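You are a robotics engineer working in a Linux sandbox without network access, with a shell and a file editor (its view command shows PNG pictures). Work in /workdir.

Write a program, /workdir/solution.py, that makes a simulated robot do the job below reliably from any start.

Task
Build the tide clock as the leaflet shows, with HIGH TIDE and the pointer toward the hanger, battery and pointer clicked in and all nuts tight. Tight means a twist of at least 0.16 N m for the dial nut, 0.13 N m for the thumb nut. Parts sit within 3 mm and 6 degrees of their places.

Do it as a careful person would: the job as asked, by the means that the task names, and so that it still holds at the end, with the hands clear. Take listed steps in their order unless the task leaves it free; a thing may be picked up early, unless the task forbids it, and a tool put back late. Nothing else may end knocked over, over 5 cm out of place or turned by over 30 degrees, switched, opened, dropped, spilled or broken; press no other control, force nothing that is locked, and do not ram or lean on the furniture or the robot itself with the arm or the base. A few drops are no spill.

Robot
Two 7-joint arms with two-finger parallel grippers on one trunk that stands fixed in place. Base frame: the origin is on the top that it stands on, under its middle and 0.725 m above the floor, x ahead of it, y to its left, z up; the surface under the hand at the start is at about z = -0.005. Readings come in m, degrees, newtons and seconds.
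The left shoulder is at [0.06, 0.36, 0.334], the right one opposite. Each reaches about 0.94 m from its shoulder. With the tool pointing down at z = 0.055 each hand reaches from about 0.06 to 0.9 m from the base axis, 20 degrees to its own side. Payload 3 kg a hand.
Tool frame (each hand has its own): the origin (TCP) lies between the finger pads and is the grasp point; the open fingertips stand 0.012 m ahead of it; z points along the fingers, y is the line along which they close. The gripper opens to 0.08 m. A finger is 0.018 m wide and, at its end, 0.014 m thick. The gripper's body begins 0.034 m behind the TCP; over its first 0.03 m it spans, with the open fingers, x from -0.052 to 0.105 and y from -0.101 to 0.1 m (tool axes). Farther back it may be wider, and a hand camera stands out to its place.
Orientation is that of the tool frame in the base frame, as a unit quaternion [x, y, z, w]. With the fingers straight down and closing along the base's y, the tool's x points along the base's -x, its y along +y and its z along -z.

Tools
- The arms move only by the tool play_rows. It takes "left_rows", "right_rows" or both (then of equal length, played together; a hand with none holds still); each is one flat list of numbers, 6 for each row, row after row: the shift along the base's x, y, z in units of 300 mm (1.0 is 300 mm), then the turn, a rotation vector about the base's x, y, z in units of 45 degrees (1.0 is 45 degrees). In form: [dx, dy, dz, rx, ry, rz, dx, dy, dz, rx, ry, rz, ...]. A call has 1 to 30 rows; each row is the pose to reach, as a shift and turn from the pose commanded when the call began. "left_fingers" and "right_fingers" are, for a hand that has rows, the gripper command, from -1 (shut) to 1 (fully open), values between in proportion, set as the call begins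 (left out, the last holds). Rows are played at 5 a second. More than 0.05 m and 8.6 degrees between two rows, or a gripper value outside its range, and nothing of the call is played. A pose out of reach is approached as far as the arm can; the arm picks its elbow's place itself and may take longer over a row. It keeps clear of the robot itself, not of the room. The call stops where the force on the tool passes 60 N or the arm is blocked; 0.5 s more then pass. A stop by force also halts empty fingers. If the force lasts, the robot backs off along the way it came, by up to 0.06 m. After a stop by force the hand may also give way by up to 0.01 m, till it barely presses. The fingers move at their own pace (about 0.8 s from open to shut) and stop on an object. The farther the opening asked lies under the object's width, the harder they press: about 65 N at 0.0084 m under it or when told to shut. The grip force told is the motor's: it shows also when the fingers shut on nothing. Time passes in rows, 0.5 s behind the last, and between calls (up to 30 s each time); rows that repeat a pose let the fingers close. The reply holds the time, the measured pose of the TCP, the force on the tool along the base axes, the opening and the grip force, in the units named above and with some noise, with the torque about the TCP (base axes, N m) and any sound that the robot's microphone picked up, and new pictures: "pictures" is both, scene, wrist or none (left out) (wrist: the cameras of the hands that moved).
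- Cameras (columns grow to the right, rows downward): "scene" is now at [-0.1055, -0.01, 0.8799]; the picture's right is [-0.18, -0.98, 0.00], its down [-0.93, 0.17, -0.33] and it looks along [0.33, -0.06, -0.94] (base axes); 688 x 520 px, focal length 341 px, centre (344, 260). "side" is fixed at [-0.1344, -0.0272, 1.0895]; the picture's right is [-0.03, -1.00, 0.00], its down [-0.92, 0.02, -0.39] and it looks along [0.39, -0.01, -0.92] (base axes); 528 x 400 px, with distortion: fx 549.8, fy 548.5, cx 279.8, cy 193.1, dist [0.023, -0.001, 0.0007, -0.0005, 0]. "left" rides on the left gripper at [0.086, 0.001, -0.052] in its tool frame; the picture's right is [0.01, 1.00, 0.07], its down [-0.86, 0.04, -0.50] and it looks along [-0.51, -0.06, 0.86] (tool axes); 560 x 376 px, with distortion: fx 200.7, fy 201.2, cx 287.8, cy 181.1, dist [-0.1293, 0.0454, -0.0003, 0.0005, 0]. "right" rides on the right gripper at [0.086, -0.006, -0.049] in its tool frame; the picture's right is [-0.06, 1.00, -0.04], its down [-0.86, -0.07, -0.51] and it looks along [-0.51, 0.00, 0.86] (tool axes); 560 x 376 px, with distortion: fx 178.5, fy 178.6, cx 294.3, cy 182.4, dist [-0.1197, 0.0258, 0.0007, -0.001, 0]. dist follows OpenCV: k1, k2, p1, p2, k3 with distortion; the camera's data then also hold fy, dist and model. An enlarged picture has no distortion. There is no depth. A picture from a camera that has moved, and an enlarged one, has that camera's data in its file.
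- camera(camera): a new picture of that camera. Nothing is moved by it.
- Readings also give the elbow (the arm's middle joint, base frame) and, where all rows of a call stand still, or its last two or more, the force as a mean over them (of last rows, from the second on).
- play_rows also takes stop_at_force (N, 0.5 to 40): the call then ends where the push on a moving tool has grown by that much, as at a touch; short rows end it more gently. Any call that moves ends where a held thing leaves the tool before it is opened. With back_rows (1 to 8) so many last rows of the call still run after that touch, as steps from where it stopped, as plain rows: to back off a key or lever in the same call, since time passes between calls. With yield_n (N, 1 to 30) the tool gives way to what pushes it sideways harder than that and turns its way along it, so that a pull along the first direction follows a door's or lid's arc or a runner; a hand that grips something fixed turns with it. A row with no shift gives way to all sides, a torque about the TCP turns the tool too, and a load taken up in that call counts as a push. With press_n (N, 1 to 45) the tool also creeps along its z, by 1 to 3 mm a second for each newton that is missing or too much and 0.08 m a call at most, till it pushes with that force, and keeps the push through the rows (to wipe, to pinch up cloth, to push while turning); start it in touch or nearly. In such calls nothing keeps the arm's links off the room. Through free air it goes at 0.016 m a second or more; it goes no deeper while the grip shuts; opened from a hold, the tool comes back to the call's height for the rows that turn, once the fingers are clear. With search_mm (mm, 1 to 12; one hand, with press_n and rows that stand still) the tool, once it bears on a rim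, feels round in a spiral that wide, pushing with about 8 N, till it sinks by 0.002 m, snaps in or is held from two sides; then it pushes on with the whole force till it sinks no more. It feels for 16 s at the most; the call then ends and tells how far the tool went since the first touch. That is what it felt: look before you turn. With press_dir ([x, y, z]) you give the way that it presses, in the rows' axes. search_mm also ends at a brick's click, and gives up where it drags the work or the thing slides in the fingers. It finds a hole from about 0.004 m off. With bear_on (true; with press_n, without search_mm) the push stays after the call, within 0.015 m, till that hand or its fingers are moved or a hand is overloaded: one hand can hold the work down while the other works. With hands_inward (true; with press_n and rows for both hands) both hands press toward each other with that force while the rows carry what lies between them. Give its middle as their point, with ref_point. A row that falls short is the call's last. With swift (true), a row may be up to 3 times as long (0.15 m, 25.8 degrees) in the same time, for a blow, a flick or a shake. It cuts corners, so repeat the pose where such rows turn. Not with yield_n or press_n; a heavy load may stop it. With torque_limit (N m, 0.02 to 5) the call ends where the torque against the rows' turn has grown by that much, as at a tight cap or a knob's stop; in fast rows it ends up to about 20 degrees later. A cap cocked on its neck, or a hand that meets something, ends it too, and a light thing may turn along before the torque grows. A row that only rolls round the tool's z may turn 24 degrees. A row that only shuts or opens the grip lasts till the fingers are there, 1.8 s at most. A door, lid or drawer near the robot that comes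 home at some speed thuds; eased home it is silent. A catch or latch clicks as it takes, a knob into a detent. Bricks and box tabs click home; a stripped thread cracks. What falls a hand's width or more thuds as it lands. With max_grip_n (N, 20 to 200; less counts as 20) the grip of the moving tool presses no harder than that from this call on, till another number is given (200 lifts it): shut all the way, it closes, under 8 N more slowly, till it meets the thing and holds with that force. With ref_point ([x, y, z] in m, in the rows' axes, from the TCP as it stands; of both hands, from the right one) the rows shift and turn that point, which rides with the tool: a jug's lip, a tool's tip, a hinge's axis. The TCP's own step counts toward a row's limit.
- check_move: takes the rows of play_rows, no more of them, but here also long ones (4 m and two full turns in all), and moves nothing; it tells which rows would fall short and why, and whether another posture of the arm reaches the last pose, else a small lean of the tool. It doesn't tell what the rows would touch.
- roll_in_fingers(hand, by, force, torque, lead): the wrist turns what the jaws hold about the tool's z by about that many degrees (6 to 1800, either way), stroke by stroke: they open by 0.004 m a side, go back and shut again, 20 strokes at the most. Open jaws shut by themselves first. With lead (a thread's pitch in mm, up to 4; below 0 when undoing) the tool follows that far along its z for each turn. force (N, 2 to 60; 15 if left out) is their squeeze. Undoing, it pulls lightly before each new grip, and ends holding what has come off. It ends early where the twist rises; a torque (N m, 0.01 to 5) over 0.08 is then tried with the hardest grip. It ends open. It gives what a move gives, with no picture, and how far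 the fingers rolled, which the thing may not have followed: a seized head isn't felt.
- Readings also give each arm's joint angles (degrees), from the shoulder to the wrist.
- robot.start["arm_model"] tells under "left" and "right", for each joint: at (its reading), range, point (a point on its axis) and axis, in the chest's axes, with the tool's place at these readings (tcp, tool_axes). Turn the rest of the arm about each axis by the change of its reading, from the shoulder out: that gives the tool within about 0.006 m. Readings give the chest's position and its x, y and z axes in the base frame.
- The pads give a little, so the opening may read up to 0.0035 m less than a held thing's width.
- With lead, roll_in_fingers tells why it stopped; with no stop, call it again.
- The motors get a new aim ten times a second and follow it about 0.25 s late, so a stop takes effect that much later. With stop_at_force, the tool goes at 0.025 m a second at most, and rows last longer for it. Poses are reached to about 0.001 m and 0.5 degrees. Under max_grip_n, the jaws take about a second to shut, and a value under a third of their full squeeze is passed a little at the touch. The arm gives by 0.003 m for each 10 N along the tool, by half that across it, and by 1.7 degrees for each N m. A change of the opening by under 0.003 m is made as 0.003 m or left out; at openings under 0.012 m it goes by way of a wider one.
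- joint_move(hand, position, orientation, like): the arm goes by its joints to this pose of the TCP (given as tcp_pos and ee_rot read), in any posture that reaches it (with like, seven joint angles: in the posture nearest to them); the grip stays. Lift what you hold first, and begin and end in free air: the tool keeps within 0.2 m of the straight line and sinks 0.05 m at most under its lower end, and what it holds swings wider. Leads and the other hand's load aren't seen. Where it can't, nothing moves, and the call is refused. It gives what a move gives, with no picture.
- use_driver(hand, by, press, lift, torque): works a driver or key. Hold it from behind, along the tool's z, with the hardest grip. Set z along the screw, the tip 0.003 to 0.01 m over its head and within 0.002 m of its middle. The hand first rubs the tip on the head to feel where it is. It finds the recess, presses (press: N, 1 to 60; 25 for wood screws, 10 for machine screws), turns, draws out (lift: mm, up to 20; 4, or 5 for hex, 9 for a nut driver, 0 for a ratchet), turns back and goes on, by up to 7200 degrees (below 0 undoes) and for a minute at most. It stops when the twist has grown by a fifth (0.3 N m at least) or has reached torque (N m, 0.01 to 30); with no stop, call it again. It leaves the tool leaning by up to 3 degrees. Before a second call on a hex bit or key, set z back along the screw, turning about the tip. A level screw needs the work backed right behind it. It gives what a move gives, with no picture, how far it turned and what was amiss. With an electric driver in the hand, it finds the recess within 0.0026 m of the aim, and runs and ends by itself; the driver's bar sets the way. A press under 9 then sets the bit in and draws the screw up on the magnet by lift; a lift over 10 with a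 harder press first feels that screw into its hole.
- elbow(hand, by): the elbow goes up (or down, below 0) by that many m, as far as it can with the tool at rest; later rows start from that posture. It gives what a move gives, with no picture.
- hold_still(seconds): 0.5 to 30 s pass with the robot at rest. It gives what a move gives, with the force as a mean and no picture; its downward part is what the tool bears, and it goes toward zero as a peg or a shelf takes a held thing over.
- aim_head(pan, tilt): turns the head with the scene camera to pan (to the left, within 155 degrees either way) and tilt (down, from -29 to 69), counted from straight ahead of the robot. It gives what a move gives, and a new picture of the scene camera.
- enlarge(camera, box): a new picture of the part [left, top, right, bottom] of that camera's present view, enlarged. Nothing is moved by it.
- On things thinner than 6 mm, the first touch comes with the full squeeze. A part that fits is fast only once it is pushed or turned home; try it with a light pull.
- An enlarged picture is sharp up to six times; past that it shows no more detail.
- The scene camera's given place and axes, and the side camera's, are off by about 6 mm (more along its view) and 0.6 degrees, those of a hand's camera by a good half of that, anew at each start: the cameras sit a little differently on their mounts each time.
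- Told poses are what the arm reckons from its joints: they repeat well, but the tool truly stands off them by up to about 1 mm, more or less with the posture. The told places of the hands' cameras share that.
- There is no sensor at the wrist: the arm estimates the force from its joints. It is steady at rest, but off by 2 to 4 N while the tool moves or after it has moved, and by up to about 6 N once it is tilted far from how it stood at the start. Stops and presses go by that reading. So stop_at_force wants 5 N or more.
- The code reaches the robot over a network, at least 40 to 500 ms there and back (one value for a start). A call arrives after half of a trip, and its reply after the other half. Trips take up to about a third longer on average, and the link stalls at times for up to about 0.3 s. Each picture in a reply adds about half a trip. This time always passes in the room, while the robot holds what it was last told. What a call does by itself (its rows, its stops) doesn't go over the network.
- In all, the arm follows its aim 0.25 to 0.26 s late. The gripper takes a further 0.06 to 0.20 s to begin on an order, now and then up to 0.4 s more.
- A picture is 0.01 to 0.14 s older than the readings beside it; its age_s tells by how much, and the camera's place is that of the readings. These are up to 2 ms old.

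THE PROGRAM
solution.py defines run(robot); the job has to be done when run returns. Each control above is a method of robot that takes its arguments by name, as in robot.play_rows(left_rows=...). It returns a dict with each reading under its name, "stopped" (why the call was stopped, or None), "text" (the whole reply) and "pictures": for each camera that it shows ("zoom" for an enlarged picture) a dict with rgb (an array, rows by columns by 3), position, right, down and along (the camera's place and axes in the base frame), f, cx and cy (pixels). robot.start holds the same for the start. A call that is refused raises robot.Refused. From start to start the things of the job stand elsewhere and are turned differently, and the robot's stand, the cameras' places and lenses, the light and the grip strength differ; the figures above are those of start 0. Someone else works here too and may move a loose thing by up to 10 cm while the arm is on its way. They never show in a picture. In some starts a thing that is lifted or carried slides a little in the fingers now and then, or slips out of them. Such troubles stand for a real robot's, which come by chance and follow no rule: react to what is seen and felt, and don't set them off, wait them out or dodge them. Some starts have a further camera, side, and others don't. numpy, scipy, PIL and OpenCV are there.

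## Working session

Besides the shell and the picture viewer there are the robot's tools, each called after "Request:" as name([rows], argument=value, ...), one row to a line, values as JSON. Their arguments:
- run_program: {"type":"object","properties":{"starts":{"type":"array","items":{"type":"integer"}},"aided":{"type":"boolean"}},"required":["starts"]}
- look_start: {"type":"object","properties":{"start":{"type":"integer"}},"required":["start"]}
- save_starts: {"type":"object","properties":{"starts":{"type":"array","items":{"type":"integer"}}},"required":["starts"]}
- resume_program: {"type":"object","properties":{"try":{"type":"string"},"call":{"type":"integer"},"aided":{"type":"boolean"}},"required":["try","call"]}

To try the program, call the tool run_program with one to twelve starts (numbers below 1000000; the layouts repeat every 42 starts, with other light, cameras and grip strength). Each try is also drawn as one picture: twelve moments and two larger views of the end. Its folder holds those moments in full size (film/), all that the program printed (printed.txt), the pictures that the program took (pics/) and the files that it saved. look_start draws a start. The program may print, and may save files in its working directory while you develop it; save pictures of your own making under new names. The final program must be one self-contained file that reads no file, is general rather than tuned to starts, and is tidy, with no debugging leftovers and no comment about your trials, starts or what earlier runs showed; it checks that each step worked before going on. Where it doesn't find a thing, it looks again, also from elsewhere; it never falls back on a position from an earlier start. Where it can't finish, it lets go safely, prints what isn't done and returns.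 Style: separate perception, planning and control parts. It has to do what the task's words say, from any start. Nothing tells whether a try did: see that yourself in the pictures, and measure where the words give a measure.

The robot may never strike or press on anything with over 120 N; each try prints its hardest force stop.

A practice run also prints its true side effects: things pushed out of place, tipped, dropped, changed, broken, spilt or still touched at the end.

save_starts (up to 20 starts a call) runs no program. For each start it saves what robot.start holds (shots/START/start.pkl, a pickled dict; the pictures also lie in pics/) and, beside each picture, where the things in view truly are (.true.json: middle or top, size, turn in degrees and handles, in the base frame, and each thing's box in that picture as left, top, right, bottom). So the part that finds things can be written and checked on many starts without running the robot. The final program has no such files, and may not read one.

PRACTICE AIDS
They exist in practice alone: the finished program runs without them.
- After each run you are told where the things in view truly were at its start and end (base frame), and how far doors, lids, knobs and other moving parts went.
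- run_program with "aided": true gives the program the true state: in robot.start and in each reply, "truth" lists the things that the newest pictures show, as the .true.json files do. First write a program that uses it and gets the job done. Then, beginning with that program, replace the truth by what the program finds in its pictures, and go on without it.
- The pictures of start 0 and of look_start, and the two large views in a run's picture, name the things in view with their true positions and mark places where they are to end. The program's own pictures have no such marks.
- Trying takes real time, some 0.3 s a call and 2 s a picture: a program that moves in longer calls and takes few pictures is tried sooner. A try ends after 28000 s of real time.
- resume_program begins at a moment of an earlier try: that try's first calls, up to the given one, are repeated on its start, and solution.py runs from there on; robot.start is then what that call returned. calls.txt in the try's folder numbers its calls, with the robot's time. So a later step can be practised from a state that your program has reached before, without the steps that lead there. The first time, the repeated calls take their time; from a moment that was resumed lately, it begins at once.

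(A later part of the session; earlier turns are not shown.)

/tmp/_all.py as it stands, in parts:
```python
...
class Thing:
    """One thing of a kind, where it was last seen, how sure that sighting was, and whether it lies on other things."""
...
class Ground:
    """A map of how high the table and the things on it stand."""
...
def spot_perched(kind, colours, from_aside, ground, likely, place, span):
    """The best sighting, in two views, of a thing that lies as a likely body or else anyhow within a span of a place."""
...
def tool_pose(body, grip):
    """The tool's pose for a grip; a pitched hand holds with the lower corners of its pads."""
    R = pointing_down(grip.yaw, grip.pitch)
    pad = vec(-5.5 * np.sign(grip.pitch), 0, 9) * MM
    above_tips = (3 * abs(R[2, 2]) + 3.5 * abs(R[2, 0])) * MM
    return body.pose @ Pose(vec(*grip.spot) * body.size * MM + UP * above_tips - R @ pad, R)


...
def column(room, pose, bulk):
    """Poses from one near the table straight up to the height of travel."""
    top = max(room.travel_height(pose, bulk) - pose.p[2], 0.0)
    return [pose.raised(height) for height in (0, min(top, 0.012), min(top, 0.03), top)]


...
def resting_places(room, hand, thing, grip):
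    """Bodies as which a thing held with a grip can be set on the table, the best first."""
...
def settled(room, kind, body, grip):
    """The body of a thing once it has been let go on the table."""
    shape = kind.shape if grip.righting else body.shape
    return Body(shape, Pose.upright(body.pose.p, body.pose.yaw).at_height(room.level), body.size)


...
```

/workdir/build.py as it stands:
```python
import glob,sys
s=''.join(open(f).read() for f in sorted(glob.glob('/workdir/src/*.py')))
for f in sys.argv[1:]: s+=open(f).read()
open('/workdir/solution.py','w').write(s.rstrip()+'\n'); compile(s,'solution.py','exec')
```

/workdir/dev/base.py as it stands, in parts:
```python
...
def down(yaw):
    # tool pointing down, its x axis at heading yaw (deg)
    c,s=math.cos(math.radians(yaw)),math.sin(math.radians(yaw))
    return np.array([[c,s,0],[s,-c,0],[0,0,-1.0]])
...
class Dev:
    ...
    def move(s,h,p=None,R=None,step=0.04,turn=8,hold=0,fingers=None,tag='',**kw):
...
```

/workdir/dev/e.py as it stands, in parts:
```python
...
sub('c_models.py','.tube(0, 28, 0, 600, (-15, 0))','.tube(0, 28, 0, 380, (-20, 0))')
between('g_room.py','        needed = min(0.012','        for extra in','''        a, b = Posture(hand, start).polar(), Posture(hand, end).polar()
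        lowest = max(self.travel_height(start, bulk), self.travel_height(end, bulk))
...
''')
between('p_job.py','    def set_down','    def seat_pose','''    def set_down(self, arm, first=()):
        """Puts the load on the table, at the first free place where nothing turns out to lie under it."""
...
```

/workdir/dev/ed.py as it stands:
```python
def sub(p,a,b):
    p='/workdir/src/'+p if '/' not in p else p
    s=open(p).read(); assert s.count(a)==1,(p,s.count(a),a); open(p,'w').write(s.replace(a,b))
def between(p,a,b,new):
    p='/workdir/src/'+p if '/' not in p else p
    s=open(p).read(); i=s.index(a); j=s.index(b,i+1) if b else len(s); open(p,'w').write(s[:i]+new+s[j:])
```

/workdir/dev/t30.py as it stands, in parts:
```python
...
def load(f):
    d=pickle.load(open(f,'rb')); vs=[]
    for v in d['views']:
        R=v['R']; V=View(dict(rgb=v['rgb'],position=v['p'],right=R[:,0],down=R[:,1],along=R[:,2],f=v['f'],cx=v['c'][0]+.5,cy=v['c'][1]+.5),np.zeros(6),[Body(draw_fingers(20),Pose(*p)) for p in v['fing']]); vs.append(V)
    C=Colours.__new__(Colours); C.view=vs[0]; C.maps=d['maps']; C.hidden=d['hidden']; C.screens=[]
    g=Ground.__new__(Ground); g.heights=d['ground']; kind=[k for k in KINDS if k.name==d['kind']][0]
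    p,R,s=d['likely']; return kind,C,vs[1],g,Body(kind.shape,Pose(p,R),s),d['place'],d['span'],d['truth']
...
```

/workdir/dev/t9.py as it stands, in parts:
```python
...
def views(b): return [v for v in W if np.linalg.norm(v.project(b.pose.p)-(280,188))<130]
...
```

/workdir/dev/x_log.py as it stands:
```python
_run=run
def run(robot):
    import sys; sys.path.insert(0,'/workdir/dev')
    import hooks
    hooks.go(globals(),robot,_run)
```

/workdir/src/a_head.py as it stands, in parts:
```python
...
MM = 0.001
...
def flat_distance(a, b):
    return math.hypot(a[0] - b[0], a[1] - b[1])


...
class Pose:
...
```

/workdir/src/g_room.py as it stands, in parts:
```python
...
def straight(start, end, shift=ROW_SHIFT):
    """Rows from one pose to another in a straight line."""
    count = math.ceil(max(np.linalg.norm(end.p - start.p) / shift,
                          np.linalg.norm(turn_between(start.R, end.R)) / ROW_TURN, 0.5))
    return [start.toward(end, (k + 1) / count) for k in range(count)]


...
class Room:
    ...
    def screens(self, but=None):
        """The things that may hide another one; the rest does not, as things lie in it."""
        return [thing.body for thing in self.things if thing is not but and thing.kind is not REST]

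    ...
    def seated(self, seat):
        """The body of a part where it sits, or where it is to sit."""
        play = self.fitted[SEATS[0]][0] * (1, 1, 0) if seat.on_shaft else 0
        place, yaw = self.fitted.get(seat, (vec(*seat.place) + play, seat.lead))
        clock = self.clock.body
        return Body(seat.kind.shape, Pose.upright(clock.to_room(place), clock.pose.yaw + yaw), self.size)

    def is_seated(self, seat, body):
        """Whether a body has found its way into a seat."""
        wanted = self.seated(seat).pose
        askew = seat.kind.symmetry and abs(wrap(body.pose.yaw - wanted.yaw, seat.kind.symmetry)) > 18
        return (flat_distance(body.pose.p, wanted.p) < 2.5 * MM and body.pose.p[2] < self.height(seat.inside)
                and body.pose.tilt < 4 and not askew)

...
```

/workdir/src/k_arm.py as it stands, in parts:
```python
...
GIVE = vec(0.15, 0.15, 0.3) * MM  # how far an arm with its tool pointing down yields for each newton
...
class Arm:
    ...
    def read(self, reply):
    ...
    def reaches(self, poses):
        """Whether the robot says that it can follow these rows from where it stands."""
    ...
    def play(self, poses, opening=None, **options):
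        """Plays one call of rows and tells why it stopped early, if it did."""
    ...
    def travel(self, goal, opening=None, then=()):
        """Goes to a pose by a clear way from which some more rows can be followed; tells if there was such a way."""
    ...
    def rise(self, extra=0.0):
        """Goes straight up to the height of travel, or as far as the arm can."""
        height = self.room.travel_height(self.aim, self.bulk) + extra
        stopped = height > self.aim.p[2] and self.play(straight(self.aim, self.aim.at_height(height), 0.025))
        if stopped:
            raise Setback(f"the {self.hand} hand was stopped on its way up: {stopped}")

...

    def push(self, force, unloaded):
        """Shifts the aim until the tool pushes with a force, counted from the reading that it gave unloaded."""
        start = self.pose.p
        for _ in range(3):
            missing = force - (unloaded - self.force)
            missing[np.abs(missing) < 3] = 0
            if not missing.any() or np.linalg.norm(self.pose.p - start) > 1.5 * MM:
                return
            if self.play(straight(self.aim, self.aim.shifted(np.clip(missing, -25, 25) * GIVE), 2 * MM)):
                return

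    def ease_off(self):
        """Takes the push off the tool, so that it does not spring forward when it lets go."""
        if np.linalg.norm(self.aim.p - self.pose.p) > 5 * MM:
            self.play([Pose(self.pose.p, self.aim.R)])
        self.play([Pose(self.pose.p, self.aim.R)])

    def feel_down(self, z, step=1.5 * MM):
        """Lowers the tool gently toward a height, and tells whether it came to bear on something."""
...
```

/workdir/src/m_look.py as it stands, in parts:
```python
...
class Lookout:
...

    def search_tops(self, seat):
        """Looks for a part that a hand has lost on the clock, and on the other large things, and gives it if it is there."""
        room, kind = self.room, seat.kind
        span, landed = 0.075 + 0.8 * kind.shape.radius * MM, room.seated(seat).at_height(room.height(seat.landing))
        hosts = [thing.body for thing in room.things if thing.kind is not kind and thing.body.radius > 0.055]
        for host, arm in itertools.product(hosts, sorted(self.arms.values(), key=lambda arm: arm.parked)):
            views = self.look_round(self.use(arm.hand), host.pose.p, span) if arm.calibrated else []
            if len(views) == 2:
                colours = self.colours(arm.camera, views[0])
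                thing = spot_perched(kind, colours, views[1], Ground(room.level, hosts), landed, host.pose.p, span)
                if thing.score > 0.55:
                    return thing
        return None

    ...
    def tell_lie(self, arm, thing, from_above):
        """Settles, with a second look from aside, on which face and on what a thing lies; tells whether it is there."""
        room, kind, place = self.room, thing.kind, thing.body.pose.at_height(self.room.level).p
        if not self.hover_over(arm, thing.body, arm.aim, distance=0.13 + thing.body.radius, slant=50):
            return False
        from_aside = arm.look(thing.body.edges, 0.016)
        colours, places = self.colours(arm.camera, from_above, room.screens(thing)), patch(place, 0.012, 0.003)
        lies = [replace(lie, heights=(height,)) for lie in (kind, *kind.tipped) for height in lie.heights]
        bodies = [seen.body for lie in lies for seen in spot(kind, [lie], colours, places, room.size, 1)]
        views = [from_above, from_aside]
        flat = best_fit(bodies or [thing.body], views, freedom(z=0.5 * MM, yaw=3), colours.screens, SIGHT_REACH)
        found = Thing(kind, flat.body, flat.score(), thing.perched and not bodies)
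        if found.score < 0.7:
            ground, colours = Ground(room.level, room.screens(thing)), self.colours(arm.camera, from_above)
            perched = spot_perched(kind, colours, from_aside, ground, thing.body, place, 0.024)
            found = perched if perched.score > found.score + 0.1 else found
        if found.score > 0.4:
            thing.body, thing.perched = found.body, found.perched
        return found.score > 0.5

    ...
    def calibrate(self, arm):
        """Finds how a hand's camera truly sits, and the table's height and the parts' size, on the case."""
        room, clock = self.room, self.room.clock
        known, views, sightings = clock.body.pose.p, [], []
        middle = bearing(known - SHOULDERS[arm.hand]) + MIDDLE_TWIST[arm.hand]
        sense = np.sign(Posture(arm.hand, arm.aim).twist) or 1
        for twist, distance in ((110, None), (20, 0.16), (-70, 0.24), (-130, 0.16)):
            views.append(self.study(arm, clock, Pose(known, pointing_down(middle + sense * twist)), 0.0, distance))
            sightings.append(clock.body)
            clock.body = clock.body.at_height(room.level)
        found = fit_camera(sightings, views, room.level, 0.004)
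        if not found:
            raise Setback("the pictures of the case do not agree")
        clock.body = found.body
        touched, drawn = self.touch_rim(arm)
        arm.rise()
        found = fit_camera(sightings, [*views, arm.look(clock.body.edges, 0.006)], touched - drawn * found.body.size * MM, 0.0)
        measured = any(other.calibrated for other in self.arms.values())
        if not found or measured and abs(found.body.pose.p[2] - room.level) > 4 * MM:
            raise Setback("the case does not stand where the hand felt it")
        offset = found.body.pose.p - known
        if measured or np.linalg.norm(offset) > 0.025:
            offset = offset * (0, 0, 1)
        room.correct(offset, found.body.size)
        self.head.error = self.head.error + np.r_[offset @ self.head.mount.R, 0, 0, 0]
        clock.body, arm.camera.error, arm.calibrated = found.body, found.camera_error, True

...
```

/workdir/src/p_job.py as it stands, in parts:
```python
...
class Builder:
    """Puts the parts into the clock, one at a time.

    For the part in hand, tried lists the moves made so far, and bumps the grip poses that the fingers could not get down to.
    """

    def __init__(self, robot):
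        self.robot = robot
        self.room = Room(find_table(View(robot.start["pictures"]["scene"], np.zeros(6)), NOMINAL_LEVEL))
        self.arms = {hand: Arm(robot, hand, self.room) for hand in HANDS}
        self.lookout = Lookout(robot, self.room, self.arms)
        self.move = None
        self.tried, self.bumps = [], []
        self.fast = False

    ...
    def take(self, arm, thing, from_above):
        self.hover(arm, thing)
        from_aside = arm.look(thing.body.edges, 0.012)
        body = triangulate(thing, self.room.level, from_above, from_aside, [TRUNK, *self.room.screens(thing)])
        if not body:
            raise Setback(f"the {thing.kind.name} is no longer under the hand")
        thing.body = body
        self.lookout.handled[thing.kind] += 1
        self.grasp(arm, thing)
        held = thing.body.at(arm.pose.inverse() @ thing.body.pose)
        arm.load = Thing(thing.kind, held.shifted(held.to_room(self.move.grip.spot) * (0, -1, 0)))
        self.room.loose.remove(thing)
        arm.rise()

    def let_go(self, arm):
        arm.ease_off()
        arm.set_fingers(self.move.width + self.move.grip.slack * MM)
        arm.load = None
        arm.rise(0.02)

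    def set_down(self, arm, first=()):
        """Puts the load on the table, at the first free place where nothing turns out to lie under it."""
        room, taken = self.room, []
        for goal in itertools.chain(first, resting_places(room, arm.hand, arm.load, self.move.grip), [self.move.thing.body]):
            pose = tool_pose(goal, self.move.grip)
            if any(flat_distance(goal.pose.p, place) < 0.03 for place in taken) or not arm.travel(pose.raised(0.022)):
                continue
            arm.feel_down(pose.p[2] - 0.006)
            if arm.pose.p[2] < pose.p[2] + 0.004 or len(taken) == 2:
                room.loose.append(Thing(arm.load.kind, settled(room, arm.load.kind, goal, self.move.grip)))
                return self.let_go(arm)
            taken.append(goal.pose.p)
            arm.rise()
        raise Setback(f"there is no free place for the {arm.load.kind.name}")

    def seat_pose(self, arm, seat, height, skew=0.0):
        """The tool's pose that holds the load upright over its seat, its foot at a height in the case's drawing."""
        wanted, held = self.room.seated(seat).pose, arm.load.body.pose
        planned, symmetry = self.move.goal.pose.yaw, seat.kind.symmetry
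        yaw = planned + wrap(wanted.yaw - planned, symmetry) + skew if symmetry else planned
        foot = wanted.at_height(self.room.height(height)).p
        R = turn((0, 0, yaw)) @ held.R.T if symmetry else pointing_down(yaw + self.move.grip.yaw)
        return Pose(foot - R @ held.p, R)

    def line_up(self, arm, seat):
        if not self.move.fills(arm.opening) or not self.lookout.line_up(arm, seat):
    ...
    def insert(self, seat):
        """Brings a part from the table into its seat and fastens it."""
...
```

View /tmp/m1.png

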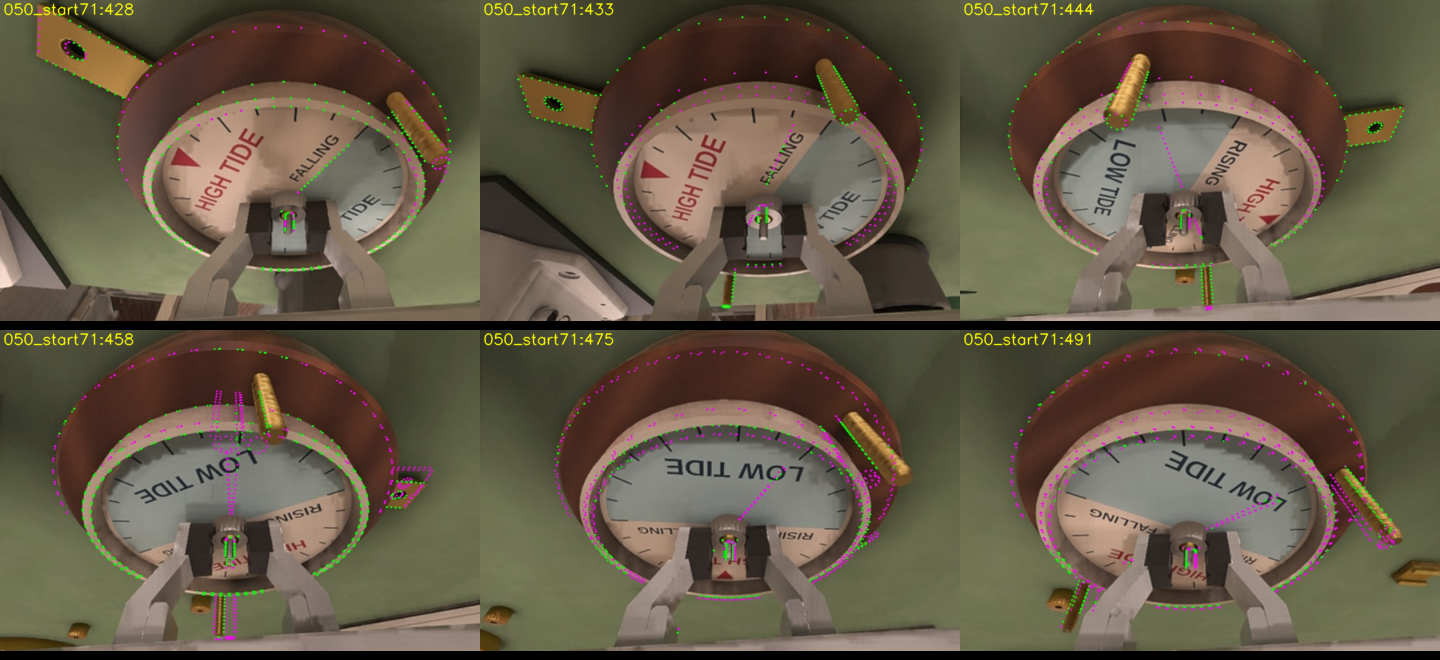

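```bash
cd /workdir && python - <<'E'
import sys; sys.path.insert(0,'dev')
from ed import sub,between
between('k_arm.py','    def push(self','    def ease_off','''    def push(self, force, unloaded):
        """Shifts the aim until the tool pushes with a force, counted from the reading that it gave unloaded.

        A folded arm misreads forces, so the aim stays near to where the arm's give alone would make that push.
        """
        start, give = self.pose.p, force * GIVE
        leeway = 0.3 * np.abs(give) + 0.9 * MM
        for _ in range(3):
            missing = force - (unloaded - self.force)
            missing[np.abs(missing) < 3] = 0
            lead = np.clip(self.aim.p - self.pose.p + np.clip(missing, -25, 25) * GIVE, give - leeway, give + leeway)
            aim = Pose(self.pose.p + lead, self.aim.R)
            if np.linalg.norm(aim.p - self.aim.p) < 0.3 * MM or np.linalg.norm(self.pose.p - start) > 1.5 * MM:
                return
            if self.play(straight(self.aim, aim, 2 * MM)):
                return

''')
between('p_job.py','    def set_down(self','    def seat_pose','''    def set_down(self, arm, first=()):
        """Puts the load on the table, at the first free place where nothing turns out to lie under it.

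        If there is no way to any such place, the load is lowered onto whatever is under the hand.
        """
        room, tried = self.room, self.landings
        for goal in itertools.chain(first, resting_places(room, arm.hand, arm.load, self.move.grip), [self.move.thing.body]):
            pose = tool_pose(goal, self.move.grip)
            if any(flat_distance(goal.pose.p, place) < 0.03 for place in tried):
                continue
            if not arm.travel(column(room, pose, arm.bulk)[-1], then=[pose]) or not arm.reaches([pose]):
                continue
            tried.append(goal.pose.p)
            if not arm.feel_down(pose.p[2] + 0.022, 0.025):
                arm.feel_down(pose.p[2] - 0.006)
            if arm.pose.p[2] < pose.p[2] + 0.004 or len(tried) > 2:
                room.loose.append(Thing(arm.load.kind, settled(room, arm.load.kind, goal, self.move.grip)))
                return self.let_go(arm)
            arm.rise()
        try:
            arm.feel_down(room.level)
        finally:
            self.let_go(arm)

''')
sub('p_job.py',"""        self.room.loose.remove(thing)
        arm.rise()""","""        self.room.loose.remove(thing)
        self.landings = []
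        arm.rise()""")
sub('p_job.py',"""        self.move = None
        self.tried, self.bumps = [], []
""","""        self.move = None
        self.tried, self.bumps, self.landings = [], [], []
""")
sub('p_job.py',"""    For the part in hand, tried lists the moves made so far, and bumps the grip poses that the fingers could not get down to.
""","""    For the part in hand, tried lists the moves made so far, bumps the grip poses that the fingers could not get down to,
    and landings the places where it was to be set down.
""")
sub('m_look.py','''    def search_tops(self, seat):''','''    def spot_on(self, hosts, arm, views, kind, likely, place, span):
        """The best sighting of a part that may lie on some bodies; its twin, if that is in the clock, does not count."""
        twins = [self.room.seated(seat) for seat in self.room.fitted if seat.kind is kind]
        colours = self.colours(arm.camera, views[0], twins)
        thing = spot_perched(kind, colours, views[1], Ground(self.room.level, hosts), likely, place, span)
        if any((np.abs(thing.body.pose.p - twin.pose.p) < (0.04, 0.04, 0.006)).all() for twin in twins):
            thing.score = 0.0
        return thing

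    def search_tops(self, seat):''')
sub('m_look.py','''            if len(views) == 2:
                colours = self.colours(arm.camera, views[0])
                thing = spot_perched(kind, colours, views[1], Ground(room.level, hosts), landed, host.pose.p, span)
                if thing.score > 0.55:
                    return thing
''','''            if len(views) == 2 and (thing := self.spot_on(hosts, arm, views, kind, landed, host.pose.p, span)).score > 0.55:
                return thing
''')
sub('m_look.py','''            ground, colours = Ground(room.level, room.screens(thing)), self.colours(arm.camera, from_above)
            perched = spot_perched(kind, colours, from_aside, ground, thing.body, place, 0.024)
''','''            perched = self.spot_on(room.screens(thing), arm, views, kind, thing.body, place, 0.024)
''')
sub('m_look.py',"np.linalg.norm(offset) > 0.025","np.linalg.norm(offset) > 0.04")
sub('g_room.py',"and body.pose.tilt < 4 and not askew)","and body.pose.tilt < (10 if seat.kind in NUTS else 4) and not askew)")
E
grep -n "def straight" -A10 src/a_head.py
# how deep did the aim go against the pose in good pushes? (from recorded force and rows)
grep -h -A7 ">> push_home" runs/050_start97/log.txt | cut -c1-110 | head -24; sed -n 1,3p runs/050_start97/calls.txt | cut -c1-200
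```

```text
133  185 >> push_home    real276
134  185   . play_ r 1 [380.9 83.3 44.1] F [-4.4 -1.1 8.7] Tz -0.11 w0.0 q [51, 30, 3, 126, -4, 24, -55] 
135  186   . play_ r 2 [380.7 83.6 42.9] F [-4.5 -0.9 11.1] Tz -0.12 w0.0 q [51, 30, 3, 126, -4, 24, -55] 
136  187   . play_ r 1 [380.8 83.6 42.9] F [-5.6 -2.7 15.6] Tz -0.11 w0.0 q [51, 30, 3, 126, -4, 24, -55] 
137  188   . play_ r 2 [381.0 83.5 40.2] F [-3.8 -2.3 14.2] Tz 0.01 w0.0 q [51, 30, 3, 126, -4, 23, -55] heard
137  188   = push_home None
138  189   . play_ r 3 [380.1 82.8 104.6] F [-1.0 1.1 0.8] Tz 0.04 w0.0 q [49, 21, 4, 128, -4, 31, -56] 
138  189 >> study  case   real283
--
500  530 >> push_home    real919
501  531   . play_ l 1 [390.2 60.0 57.7] F [-3.3 -0.2 8.6] Tz 0.13 w10.9 q [12, 20, 25, 146, -30, 18, -17] 
502  532   . play_ l 2 [389.8 60.1 56.6] F [-3.9 1.1 9.8] Tz 0.12 w10.9 q [12, 20, 25, 146, -30, 18, -17] hear
503  533   . play_ l 1 [389.8 60.1 56.6] F [-5.7 2.3 16.0] Tz 0.12 w10.9 q [12, 20, 25, 146, -30, 18, -17] 
504  534   . play_ l 1 [389.8 60.1 56.6] F [-2.6 -0.7 15.1] Tz 0.14 w10.9 q [12, 20, 25, 146, -30, 18, -17] 
504  534   = push_home None
505  535   . play_ l 1 [389.8 60.1 56.6] F [-1.2 -0.4 1.5] Tz 0.17 w10.9 q [12, 20, 25, 146, -30, 18, -17] 
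506  536   . play_ l 1 [389.8 60.1 56.6] F [-1.0 -0.7 1.4] Tz 0.17 w10.9 q [12, 20, 25, 146, -30, 18, -17] 
1 0.8 s play_rows
2 1.8 s play_rows
3 1.9 s check_move
```

```bash
cd /workdir && ls && wc -l src/*.py && python build.py dev/x_log.py && python -c "import ast;ast.parse(open('solution.py').read())" && grep -n "def push" -A70 src/k_arm.py
```

```text
build.py
dev
lf
lg
mont.py
pics
runs
shots
solution.py
src
start0
tools_list.py
   110 src/a_head.py
   193 src/b_shape.py
   354 src/c_models.py
   205 src/d_fit.py
   242 src/e_spot.py
    92 src/f_perch.py
   262 src/g_room.py
   241 src/h_plan.py
   268 src/k_arm.py
   341 src/m_look.py
   108 src/n_screw.py
   309 src/p_job.py
  2725 total
225:    def push(self, force, unloaded):
226-        """Shifts the aim until the tool pushes with a force, counted from the reading that it gave unloaded.
227-
228-        A folded arm misreads forces, so the aim stays near to where the arm's give alone would make that push.
229-        """
230-        start, give = self.pose.p, force * GIVE
231-        leeway = 0.3 * np.abs(give) + 0.9 * MM
232-        for _ in range(3):
233-            missing = force - (unloaded - self.force)
234-            missing[np.abs(missing) < 3] = 0
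235-            lead = np.clip(self.aim.p - self.pose.p + np.clip(missing, -25, 25) * GIVE, give - leeway, give + leeway)
236-            aim = Pose(self.pose.p + lead, self.aim.R)
237-            if np.linalg.norm(aim.p - self.aim.p) < 0.3 * MM or np.linalg.norm(self.pose.p - start) > 1.5 * MM:
238-                return
239-            if self.play(straight(self.aim, aim, 2 * MM)):
240-                return
241-
242-    def ease_off(self):
243-        """Takes the push off the tool, so that it does not spring forward when it lets go."""
244-        if np.linalg.norm(self.aim.p - self.pose.p) > 5 * MM:
245-            self.play([Pose(self.pose.p, self.aim.R)])
246-        self.play([Pose(self.pose.p, self.aim.R)])
247-
248-    def feel_down(self, z, step=1.5 * MM):
249-        """Lowers the tool gently toward a height, and tells whether it came to bear on something."""
250-        for _ in range(12):
251-            if self.aim.p[2] < z + 0.1 * MM:
252-                return False
253-            stopped = self.play(straight(self.aim, self.aim.at_height(z), step)[:30], stop_at_force=TOUCH_FORCE)
254-            if stopped and "force" not in stopped:
255-                raise Setback(f"the {self.hand} hand was stopped on its way down: {stopped}")
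256-            if (stopped or self.pose.p[2] > self.aim.p[2] + 0.8 * MM) and self.bear_down(TOUCH_FORCE):
257-                return True
258-        raise Setback(f"the {self.hand} hand cannot get low enough")
259-
260-    def roll(self, angle, opening=None, end=None):
261-        """Rolls the upright tool, anticlockwise from above; it may open first, and go on to a point afterwards."""
262-        count = max(math.ceil(abs(angle) / ROLL_STEP), 1)
263-        rows = [self.aim.nudged(vec(0, 0, 0, 0, 0, angle * (k + 1) / count)) for k in range(count)]
264-        stopped = self.play([self.aim, self.aim, *rows, Pose(end, rows[-1].R)] if opening else rows, opening)
265-        if stopped:
266-            raise Setback(f"the {self.hand} hand was stopped while turning: {stopped}")
267-
268-
```

Request:
run_program(starts=[71,105,113,111,112], aided=true)

```text
start 71: the program ran to its end; ended at 1006 s after 919 calls; force stops 0; side effects: none; picture: runs/051_start71/film.png
truly, at the start (base frame, m): wooden clock case middle [0.162, 0.117, 0.026], turned -10.0 degrees; clock movement middle [0.347, 0.164, 0.017], turned 28.0 degrees; tide dial middle [0.371, 0.376, 0.0], turned -106.0 degrees; porthole ring middle [0.359, -0.325, 0.003], turned 146.0 degrees; clock battery middle [0.239, 0.291, 0.007], turned -93.0 degrees; dial nut middle [0.113, -0.119, -0.001], turned 173.0 degrees; clock pointer middle [0.184, -0.262, 0.001], turned -40.0 degrees; thumb nut middle [0.306, -0.178, 0.001], turned -50.0 degrees; thumb nut middle [0.307, -0.009, 0.001], turned 125.0 degrees; leaflet middle [0.583, 0.102, 0.137], turned -88.0 degrees
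truly, at the end (base frame, m): wooden clock case middle [0.159, 0.103, 0.026], turned -126.0 degrees; clock movement middle [0.139, 0.117, 0.023], turned -126.0 degrees; tide dial middle [0.143, 0.116, 0.032], turned -124.0 degrees; porthole ring middle [0.142, 0.115, 0.036], turned 54.0 degrees; clock battery middle [0.126, 0.127, 0.018], turned -126.0 degrees; dial nut middle [0.142, 0.115, 0.033], turned 126.0 degrees; clock pointer middle [0.155, 0.105, 0.045], turned -126.0 degrees; thumb nut middle [0.104, 0.062, 0.051], turned -43.0 degrees; thumb nut middle [0.182, 0.168, 0.051], turned -179.0 degrees
[473] Setback: the pointer is no longer under the hand
[773] Setback: the clock has moved away under the hand
[919] The tide clock is built.

start 105: the program ran to its end; ended at 1321 s after 888 calls; force stops 0; side effects: none; picture: runs/051_start105/film.png
truly, at the start (base frame, m): wooden clock case middle [0.411, 0.148, 0.028], turned -161.0 degrees; clock movement middle [0.212, 0.428, 0.018], turned 69.0 degrees; tide dial middle [0.158, 0.141, -0.001], turned 161.0 degrees; porthole ring middle [0.415, -0.055, 0.003], turned 171.0 degrees; clock battery middle [0.356, 0.339, 0.0], turned -75.0 degrees; dial nut middle [0.214, 0.02, -0.003], turned 124.0 degrees; clock pointer middle [0.219, -0.124, 0.0], turned -125.0 degrees; thumb nut middle [0.079, -0.002, 0.0], turned -143.0 degrees; thumb nut middle [0.261, -0.042, 0.0], turned 31.0 degrees; leaflet middle [0.631, 0.112, 0.128], turned -93.0 degrees
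truly, at the end (base frame, m): wooden clock case middle [0.435, 0.165, 0.028], turned 78.0 degrees; clock movement middle [0.461, 0.159, 0.025], turned 78.0 degrees; tide dial middle [0.456, 0.16, 0.034], turned 78.0 degrees; porthole ring middle [0.457, 0.16, 0.039], turned -102.0 degrees; clock battery middle [0.478, 0.155, 0.02], turned 78.0 degrees; dial nut middle [0.456, 0.16, 0.035], turned 61.0 degrees; clock pointer middle [0.439, 0.163, 0.048], turned 78.0 degrees; thumb nut middle [0.441, 0.089, 0.056], turned -173.0 degrees; thumb nut middle [0.472, 0.231, 0.056], turned 13.0 degrees
[888] The tide clock is built.

start 113: the program ran to its end; ended at 757 s after 560 calls; force stops 0; side effects: none; picture: runs/051_start113/film.png
truly, at the start (base frame, m): wooden clock case middle [0.162, 0.117, 0.026], turned -10.0 degrees; clock movement middle [0.347, 0.164, 0.017], turned 28.0 degrees; tide dial middle [0.371, 0.376, 0.0], turned -106.0 degrees; porthole ring middle [0.359, -0.326, 0.003], turned 146.0 degrees; clock battery middle [0.24, 0.291, 0.007], turned -93.0 degrees; dial nut middle [0.113, -0.119, -0.001], turned 173.0 degrees; clock pointer middle [0.184, -0.262, 0.001], turned -40.0 degrees; thumb nut middle [0.306, -0.178, 0.001], turned -50.0 degrees; thumb nut middle [0.307, -0.009, 0.001], turned 125.0 degrees; leaflet middle [0.583, 0.102, 0.137], turned -88.0 degrees
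truly, at the end (base frame, m): wooden clock case middle [0.162, 0.117, 0.026], turned -10.0 degrees; clock movement middle [0.158, 0.093, 0.023], turned -10.0 degrees; tide dial middle [0.159, 0.096, 0.032], turned -7.0 degrees; porthole ring middle [0.359, -0.326, 0.003], turned 146.0 degrees; clock battery middle [0.155, 0.077, 0.018], turned -10.0 degrees; dial nut middle [0.113, -0.119, -0.001], turned 173.0 degrees; clock pointer middle [0.184, -0.262, 0.001], turned -40.0 degrees; thumb nut middle [0.306, -0.178, 0.001], turned -50.0 degrees; thumb nut middle [0.307, -0.009, 0.001], turned 125.0 degrees
[238] Setback: the case does not stand where the hand felt it
[281] Setback: the case does not stand where the hand felt it
[324] Setback: the case does not stand where the hand felt it
[369] Setback: the case does not stand where the hand felt it
[414] Setback: the case does not stand where the hand felt it
[459] Setback: the case does not stand where the hand felt it
[504] Setback: the case does not stand where the hand felt it
[549] Setback: the case does not stand where the hand felt it
[560] Not done: dial nut, pointer, ring, first thumb nut, second thumb nut

start 111: the program ran to its end; ended at 981 s after 743 calls; force stops 1, the hardest at 60 N; side effects: none; picture: runs/051_start111/film.png
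truly, at the start (base frame, m): wooden clock case middle [0.403, 0.103, 0.025], turned -124.0 degrees; clock movement middle [0.297, 0.388, 0.016], turned -105.0 degrees; tide dial middle [0.482, 0.281, -0.001], turned 145.0 degrees; porthole ring middle [0.155, 0.145, 0.003], turned -149.0 degrees; clock battery middle [0.313, -0.179, 0.0], turned -101.0 degrees; dial nut middle [0.363, 0.356, -0.002], turned -92.0 degrees; clock pointer middle [0.357, 0.439, 0.006], turned 163.0 degrees; thumb nut middle [0.306, -0.111, 0.0], turned 153.0 degrees; thumb nut middle [0.386, -0.014, 0.0], turned -102.0 degrees; leaflet middle [0.662, 0.115, 0.128], turned -102.0 degrees
truly, at the end (base frame, m): wooden clock case middle [0.396, 0.094, 0.025], turned 147.0 degrees; clock movement middle [0.41, 0.113, 0.022], turned 147.0 degrees; tide dial middle [0.407, 0.11, 0.03], turned 148.0 degrees; porthole ring middle [0.407, 0.111, 0.034], turned -34.0 degrees; clock battery middle [0.418, 0.127, 0.017], turned 146.0 degrees; dial nut middle [0.408, 0.11, 0.032], turned 101.0 degrees; clock pointer middle [0.399, 0.097, 0.043], turned 146.0 degrees; thumb nut middle [0.461, 0.075, 0.049], turned 128.0 degrees; thumb nut middle [0.353, 0.146, 0.049], turned 29.0 degrees
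[743] The tide clock is built.

start 112: the program ran to its end; ended at 1080 s after 978 calls; force stops 0; side effects: none; picture: runs/051_start112/film.png
truly, at the start (base frame, m): wooden clock case middle [0.35, 0.034, 0.024], turned 66.0 degrees; clock movement middle [0.095, -0.007, 0.015], turned -163.0 degrees; tide dial middle [0.405, -0.282, -0.002], turned -41.0 degrees; porthole ring middle [0.327, 0.309, 0.001], turned 74.0 degrees; clock battery middle [0.155, -0.244, -0.001], turned -131.0 degrees; dial nut middle [0.236, -0.214, -0.004], turned 85.0 degrees; clock pointer middle [0.23, 0.245, 0.004], turned 0.0 degrees; thumb nut middle [0.177, -0.306, -0.002], turned -42.0 degrees; thumb nut middle [0.237, -0.099, -0.002], turned -55.0 degrees; leaflet middle [0.622, 0.012, 0.122], turned -84.0 degrees
truly, at the end (base frame, m): wooden clock case middle [0.344, 0.039, 0.024], turned -48.0 degrees; clock movement middle [0.326, 0.022, 0.021], turned -48.0 degrees; tide dial middle [0.329, 0.024, 0.03], turned -50.0 degrees; porthole ring middle [0.329, 0.025, 0.034], turned -48.0 degrees; clock battery middle [0.313, 0.011, 0.016], turned -48.0 degrees; dial nut middle [0.329, 0.025, 0.031], turned -3.0 degrees; clock pointer middle [0.341, 0.036, 0.043], turned -48.0 degrees; thumb nut middle [0.373, -0.025, 0.05], turned -116.0 degrees; thumb nut middle [0.284, 0.075, 0.05], turned 5.0 degrees
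[274] Setback: the dial nut is no longer under the hand
[978] The tide clock is built.
```

```bash
cd /workdir && cat src/p_job.py
```

```text
# ======================================================================================
# Control: the job
# ======================================================================================

CLICK_FORCES = (10, 17, 24, 31, 38, 44, 50, 54)
PROBES = [(np.zeros(3), angle) for angle in (0, 0.6, -0.6)] + [(shift, 0) for shift in around(0.8, 0, 5) * MM]
PROBES += [(2 * shift, 2.5 * angle) for shift, angle in PROBES[1:]]
TRIES_PER_STEP = 8


class Builder:
    """Puts the parts into the clock, one at a time.

    For the part in hand, tried lists the moves made so far, bumps the grip poses that the fingers could not get down to,
    and landings the places where it was to be set down.
    """

    def __init__(self, robot):
        self.robot = robot
        self.room = Room(find_table(View(robot.start["pictures"]["scene"], np.zeros(6)), NOMINAL_LEVEL))
        self.arms = {hand: Arm(robot, hand, self.room) for hand in HANDS}
        self.lookout = Lookout(robot, self.room, self.arms)
        self.move = None
        self.tried, self.bumps, self.landings = [], [], []
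        self.fast = False

    def failures(self, move):
        """How much counts against a move: earlier tries of it, and still more a bump where it would put the fingers."""
        bumps = sum(flat_distance(pose.p, move.taking.p) < 3 * MM and abs(wrap(pose.yaw - move.taking.yaw, 180)) < 20
                    for pose in self.bumps)
        return self.tried.count(move.key) + 3 * bumps

    def candidates(self, thing, seat):
        """Moves for a thing, the best first; a change of hands counts against a move, and so do failures."""
        def cost(move):
            arm = self.arms[move.hand]
            return move.cost + 0.6 * arm.parked + 0.4 * (not arm.calibrated) + self.failures(move)

        def untired(moves):
            return itertools.islice((move for move in moves if self.failures(move) < 3), 30)

        direct = sorted(moves_into_clock(self.room, thing, seat), key=cost)
        yield from (move for move in direct if cost(move) < 4)
        yield from untired(moves_to_fetch(self.room, thing, seat))
        yield from (move for move in direct if cost(move) >= 4)
        yield from untired(moves_to_make_room(self.room, thing, seat))

    def within_reach(self, move):
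        """Whether the robot can get its hand to the thing, lift it and carry it to its goal."""
        if move.thing.perched and not self.arms[move.hand].calibrated:
            return False
        arm, room = self.lookout.use(move.hand), self.room.supposing(move.thing, None)
        there = arm.way(move.taking, Bulk(move.width + SLACK_TO_TAKE), column(room, move.taking, move.laden))
        onward = room.routes(arm.hand, move.taking, tool_pose(move.goal, move.grip), move.laden)
        return bool(there) and any(arm.reaches(there + rows) for rows in itertools.islice(onward, 6))

    def choose(self, thing, seat):
        """A move that the robot can make, planned on a close look by the hand that is to make it, and that look."""
        views = {}
        for _ in range(5):
            move = next(filter(self.within_reach, self.candidates(thing, seat)), None)
            if move and (move.hand, move.thing) in views:
                self.tried.append(move.key)
                return move, views[move.hand, move.thing]
            if move:
                arm = self.arms[move.hand]
                views[arm.hand, move.thing] = self.lookout.study(arm, move.thing, move.taking, move.width + SLACK_TO_TAKE)
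                self.lookout.place_neighbours(arm, move.thing)
            elif not views:
                arm = self.lookout.use(nearer_hand(thing.body.pose.p))
                views[arm.hand, thing] = self.lookout.study(arm, thing, arm.aim)
                self.lookout.place_neighbours(arm, thing)
            else:
                break
            arm.raise_elbow()
        if thing.score < 0.75:
            self.lookout.doubts.append(thing)
        raise Setback(f"no hand can get at the {thing.kind.name}")

    def hover(self, arm, thing):
        """Brings the open fingers over a thing."""
        move = self.move
        height = max(thing.body.top + 0.004 - thing.body.to_room(move.grip.spot)[2], 0.016)
        pose = tool_pose(thing.body, move.grip)
        if not arm.travel(pose.raised(height), move.width + SLACK_TO_TAKE, column(self.room, pose, move.laden)):
            raise Setback(f"there is no way to the {thing.kind.name}")

    def grasp(self, arm, thing):
        pose = tool_pose(thing.body, self.move.grip)
        arm.go(pose.at_height(arm.aim.p[2]))
        if arm.feel_down(pose.p[2], 2.5 * MM):
            self.bumps.append(pose)
            raise Setback(f"the fingers met something above the {thing.kind.name}")
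        arm.set_fingers(0.0)
        if not self.move.fills(arm.opening):
            raise Setback(f"the fingers did not close on the {thing.kind.name}")

    def take(self, arm, thing, from_above):
        self.hover(arm, thing)
        from_aside = arm.look(thing.body.edges, 0.012)
        body = triangulate(thing, self.room.level, from_above, from_aside, [TRUNK, *self.room.screens(thing)])
        if not body:
            raise Setback(f"the {thing.kind.name} is no longer under the hand")
        thing.body = body
        self.lookout.handled[thing.kind] += 1
        self.grasp(arm, thing)
        held = thing.body.at(arm.pose.inverse() @ thing.body.pose)
        arm.load = Thing(thing.kind, held.shifted(held.to_room(self.move.grip.spot) * (0, -1, 0)))
        self.room.loose.remove(thing)
        self.landings = []
        arm.rise()

    def let_go(self, arm):
        arm.ease_off()
        arm.set_fingers(self.move.width + self.move.grip.slack * MM)
        arm.load = None
        arm.rise(0.02)

    def set_down(self, arm, first=()):
        """Puts the load on the table, at the first free place where nothing turns out to lie under it.

        If there is no way to any such place, the load is lowered onto whatever is under the hand.
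        """
        room, tried = self.room, self.landings
        for goal in itertools.chain(first, resting_places(room, arm.hand, arm.load, self.move.grip), [self.move.thing.body]):
            pose = tool_pose(goal, self.move.grip)
            if any(flat_distance(goal.pose.p, place) < 0.03 for place in tried):
                continue
            if not arm.travel(column(room, pose, arm.bulk)[-1], then=[pose]) or not arm.reaches([pose]):
                continue
            tried.append(goal.pose.p)
            if not arm.feel_down(pose.p[2] + 0.022, 0.025):
                arm.feel_down(pose.p[2] - 0.006)
            if arm.pose.p[2] < pose.p[2] + 0.004 or len(tried) > 2:
                room.loose.append(Thing(arm.load.kind, settled(room, arm.load.kind, goal, self.move.grip)))
                return self.let_go(arm)
            arm.rise()
        try:
            arm.feel_down(room.level)
        finally:
            self.let_go(arm)

    def seat_pose(self, arm, seat, height, skew=0.0):
        """The tool's pose that holds the load upright over its seat, its foot at a height in the case's drawing."""
        wanted, held = self.room.seated(seat).pose, arm.load.body.pose
        planned, symmetry = self.move.goal.pose.yaw, seat.kind.symmetry
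        yaw = planned + wrap(wanted.yaw - planned, symmetry) + skew if symmetry else planned
        foot = wanted.at_height(self.room.height(height)).p
        R = turn((0, 0, yaw)) @ held.R.T if symmetry else pointing_down(yaw + self.move.grip.yaw)
        return Pose(foot - R @ held.p, R)

    def line_up(self, arm, seat):
        if not self.move.fills(arm.opening) or not self.lookout.line_up(arm, seat):
            raise Setback(f"the {seat.name} has slipped in the fingers")

    def bring_over(self, arm, seat):
        for _ in range(3):
            if not arm.travel(self.seat_pose(arm, seat, CASE.shape.height).raised(0.018)):
                raise Setback(f"there is no way to the clock with the {seat.name}")
            if self.lookout.track_clock(arm):
                return self.line_up(arm, seat)
            self.lookout.study(arm, self.room.clock, arm.aim)
        raise Setback("the clock is not under the hand")

    def lower_into(self, arm, seat):
        """Lowers the load until it rests inside its seat; if it stops higher, lines it up anew and tries a little aside."""
        wide = seat.kind in (DIAL, RING)
        for shift, skew in PROBES:
            arm.go(self.seat_pose(arm, seat, seat.entry + 5))
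            self.line_up(arm, seat)
            arm.go(self.seat_pose(arm, seat, seat.entry + 3, skew).shifted(shift))
            if not arm.feel_down(self.seat_pose(arm, seat, seat.place[2] - 4).p[2], 1 * MM):
                break
            if wide:
                self.line_up(arm, seat)
            if arm.carried.pose.p[2] < self.room.height(seat.inside) and (arm.carried.pose.tilt < 3.5 or not wide):
                return
            if not self.lookout.track_clock(arm):
                break
        raise Setback(f"the {seat.name} does not go into its place")

    def push_home(self, arm, z):
        """Presses harder and harder until something clicks or the tool is down at a height."""
        unloaded = arm.force - UP * TOUCH_FORCE
        for force in CLICK_FORCES:
            if not arm.heard_click and arm.pose.p[2] > z:
                arm.push(-force * UP, unloaded)

    def press_in(self, arm, seat):
        """Clicks in a part that lies on its catch, with the tips of the shut fingers."""
        room, part = self.room, self.room.seated(seat)
        top = part.to_room(vec(0, -4 * (seat.kind is BATTERY), seat.kind.shape.height)) - UP * room.gap(seat)
        for pose in poses_to_press(room, arm.hand, top, part.pose.yaw + vec(90, 270)):
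            if arm.travel(pose.raised(0.026), 0.0):
                arm.go(pose.raised(0.01))
                arm.feel_down(pose.p[2] - 2 * MM)
                self.push_home(arm, pose.p[2] - 1.5 * MM)
                home = arm.heard_click or arm.pose.p[2] < pose.p[2] + 1.5 * MM
                arm.rise(0.02)
                return home
        return False

    def fasten(self, arm, seat):
        """Clicks a part in or screws it down, if it needs that, lets go of it, and notes whether it is fast."""
        if seat.kind in NUTS:
            arm.load = None
            self.fast = Screwing(self.lookout, arm, seat, self.move).run()
            self.let_go(arm)
        else:
            if arm.load and seat.kind is POINTER:
                self.push_home(arm, arm.pose.p[2] - 3 * MM)
            if arm.load:
                self.let_go(arm)
            self.fast = seat.kind not in (BATTERY, POINTER) or arm.heard_click or self.press_in(arm, seat)
        if self.fast:
            self.room.set_gap(seat, 0.0)

    def straighten(self, arm, seat):
        """Turns a part on the shaft until it points the right way."""
        part = Thing(seat.kind, self.room.seated(seat))
        self.hover(arm, part)
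        self.grasp(arm, part)
        arm.go(tool_pose(part.body.swung(-self.room.skew(seat)), self.move.grip))
        self.let_go(arm)

    def insert(self, seat):
        """Brings a part from the table into its seat and fastens it."""
        room, self.fast = self.room, False
        for _ in range(4):
            thing = self.lookout.find(seat)
            if room.is_seated(seat, thing.body):
                room.loose.remove(thing)
                return room.build_in(seat, thing.body)
            self.move, view = self.choose(thing, seat)
            arm = self.arms[self.move.hand]
            self.take(arm, self.move.thing, view)
            if self.move.into_clock:
                break
            self.set_down(arm, [self.move.goal])
        else:
            raise Setback(f"the {seat.name} cannot be taken so that it fits")
        arm.heard_click = False
        self.bring_over(arm, seat)
        self.lower_into(arm, seat)
        room.build_in(seat, room.seated(seat).at_height(arm.carried.pose.p[2]))
        self.fasten(arm, seat)

    def fit_part(self, seat):
        """Puts a part in, and mends what a look at it shows, until it sits true and fast."""
        if seat not in self.room.fitted:
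            self.insert(seat)
        arm = self.lookout.use(self.move.hand)
        for most_skew in (3.0, 3.0, 5.5, 5.5):
            self.lookout.inspect(arm, seat)
            if seat.kind in (DIAL, POINTER) and abs(self.room.skew(seat)) > most_skew:
                self.straighten(arm, seat)
            elif not self.fast:
                self.fasten(arm, seat)
            else:
                self.lookout.handled -= Counter([seat.kind])
                self.tried, self.bumps = [], []
                return
        raise Setback(f"the {seat.name} does not sit as it should")

    def free_hands(self):
        """Leaves both hands empty, open and above the table."""
        for arm in self.arms.values():
            if arm.parked:
                continue
            if arm.load and self.move.fills(arm.opening):
                arm.rise()
                self.set_down(arm)
            elif self.move:
                self.let_go(arm)

    def attempt(self, step):
        """Does a step, starting over with a new survey after a setback; tells whether it got done."""
        for again in range(TRIES_PER_STEP):
            try:
                if again:
                    self.free_hands()
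                    self.lookout.survey()
                step()
                return True
            except (Setback, self.robot.Refused) as setback:
                print(f"Setback: {setback}")
        return False

    def begin(self):
        for arm in self.arms.values():
            arm.play(straight(arm.aim, arm.aim.at_height(max(arm.aim.p[2], CLEAR_HEIGHT))))
        self.lookout.survey()

    def finish(self):
        self.free_hands()
        for arm in self.arms.values():
            arm.park()


def run(robot):
    builder = Builder(robot)
    undone = list(SEATS)
    if builder.attempt(builder.begin):
        while undone and builder.attempt(lambda: builder.fit_part(undone[0])):
            undone.pop(0)
    builder.attempt(builder.finish)
    print("Not done: " + ", ".join(seat.name for seat in undone) if undone else "The tide clock is built.")
```

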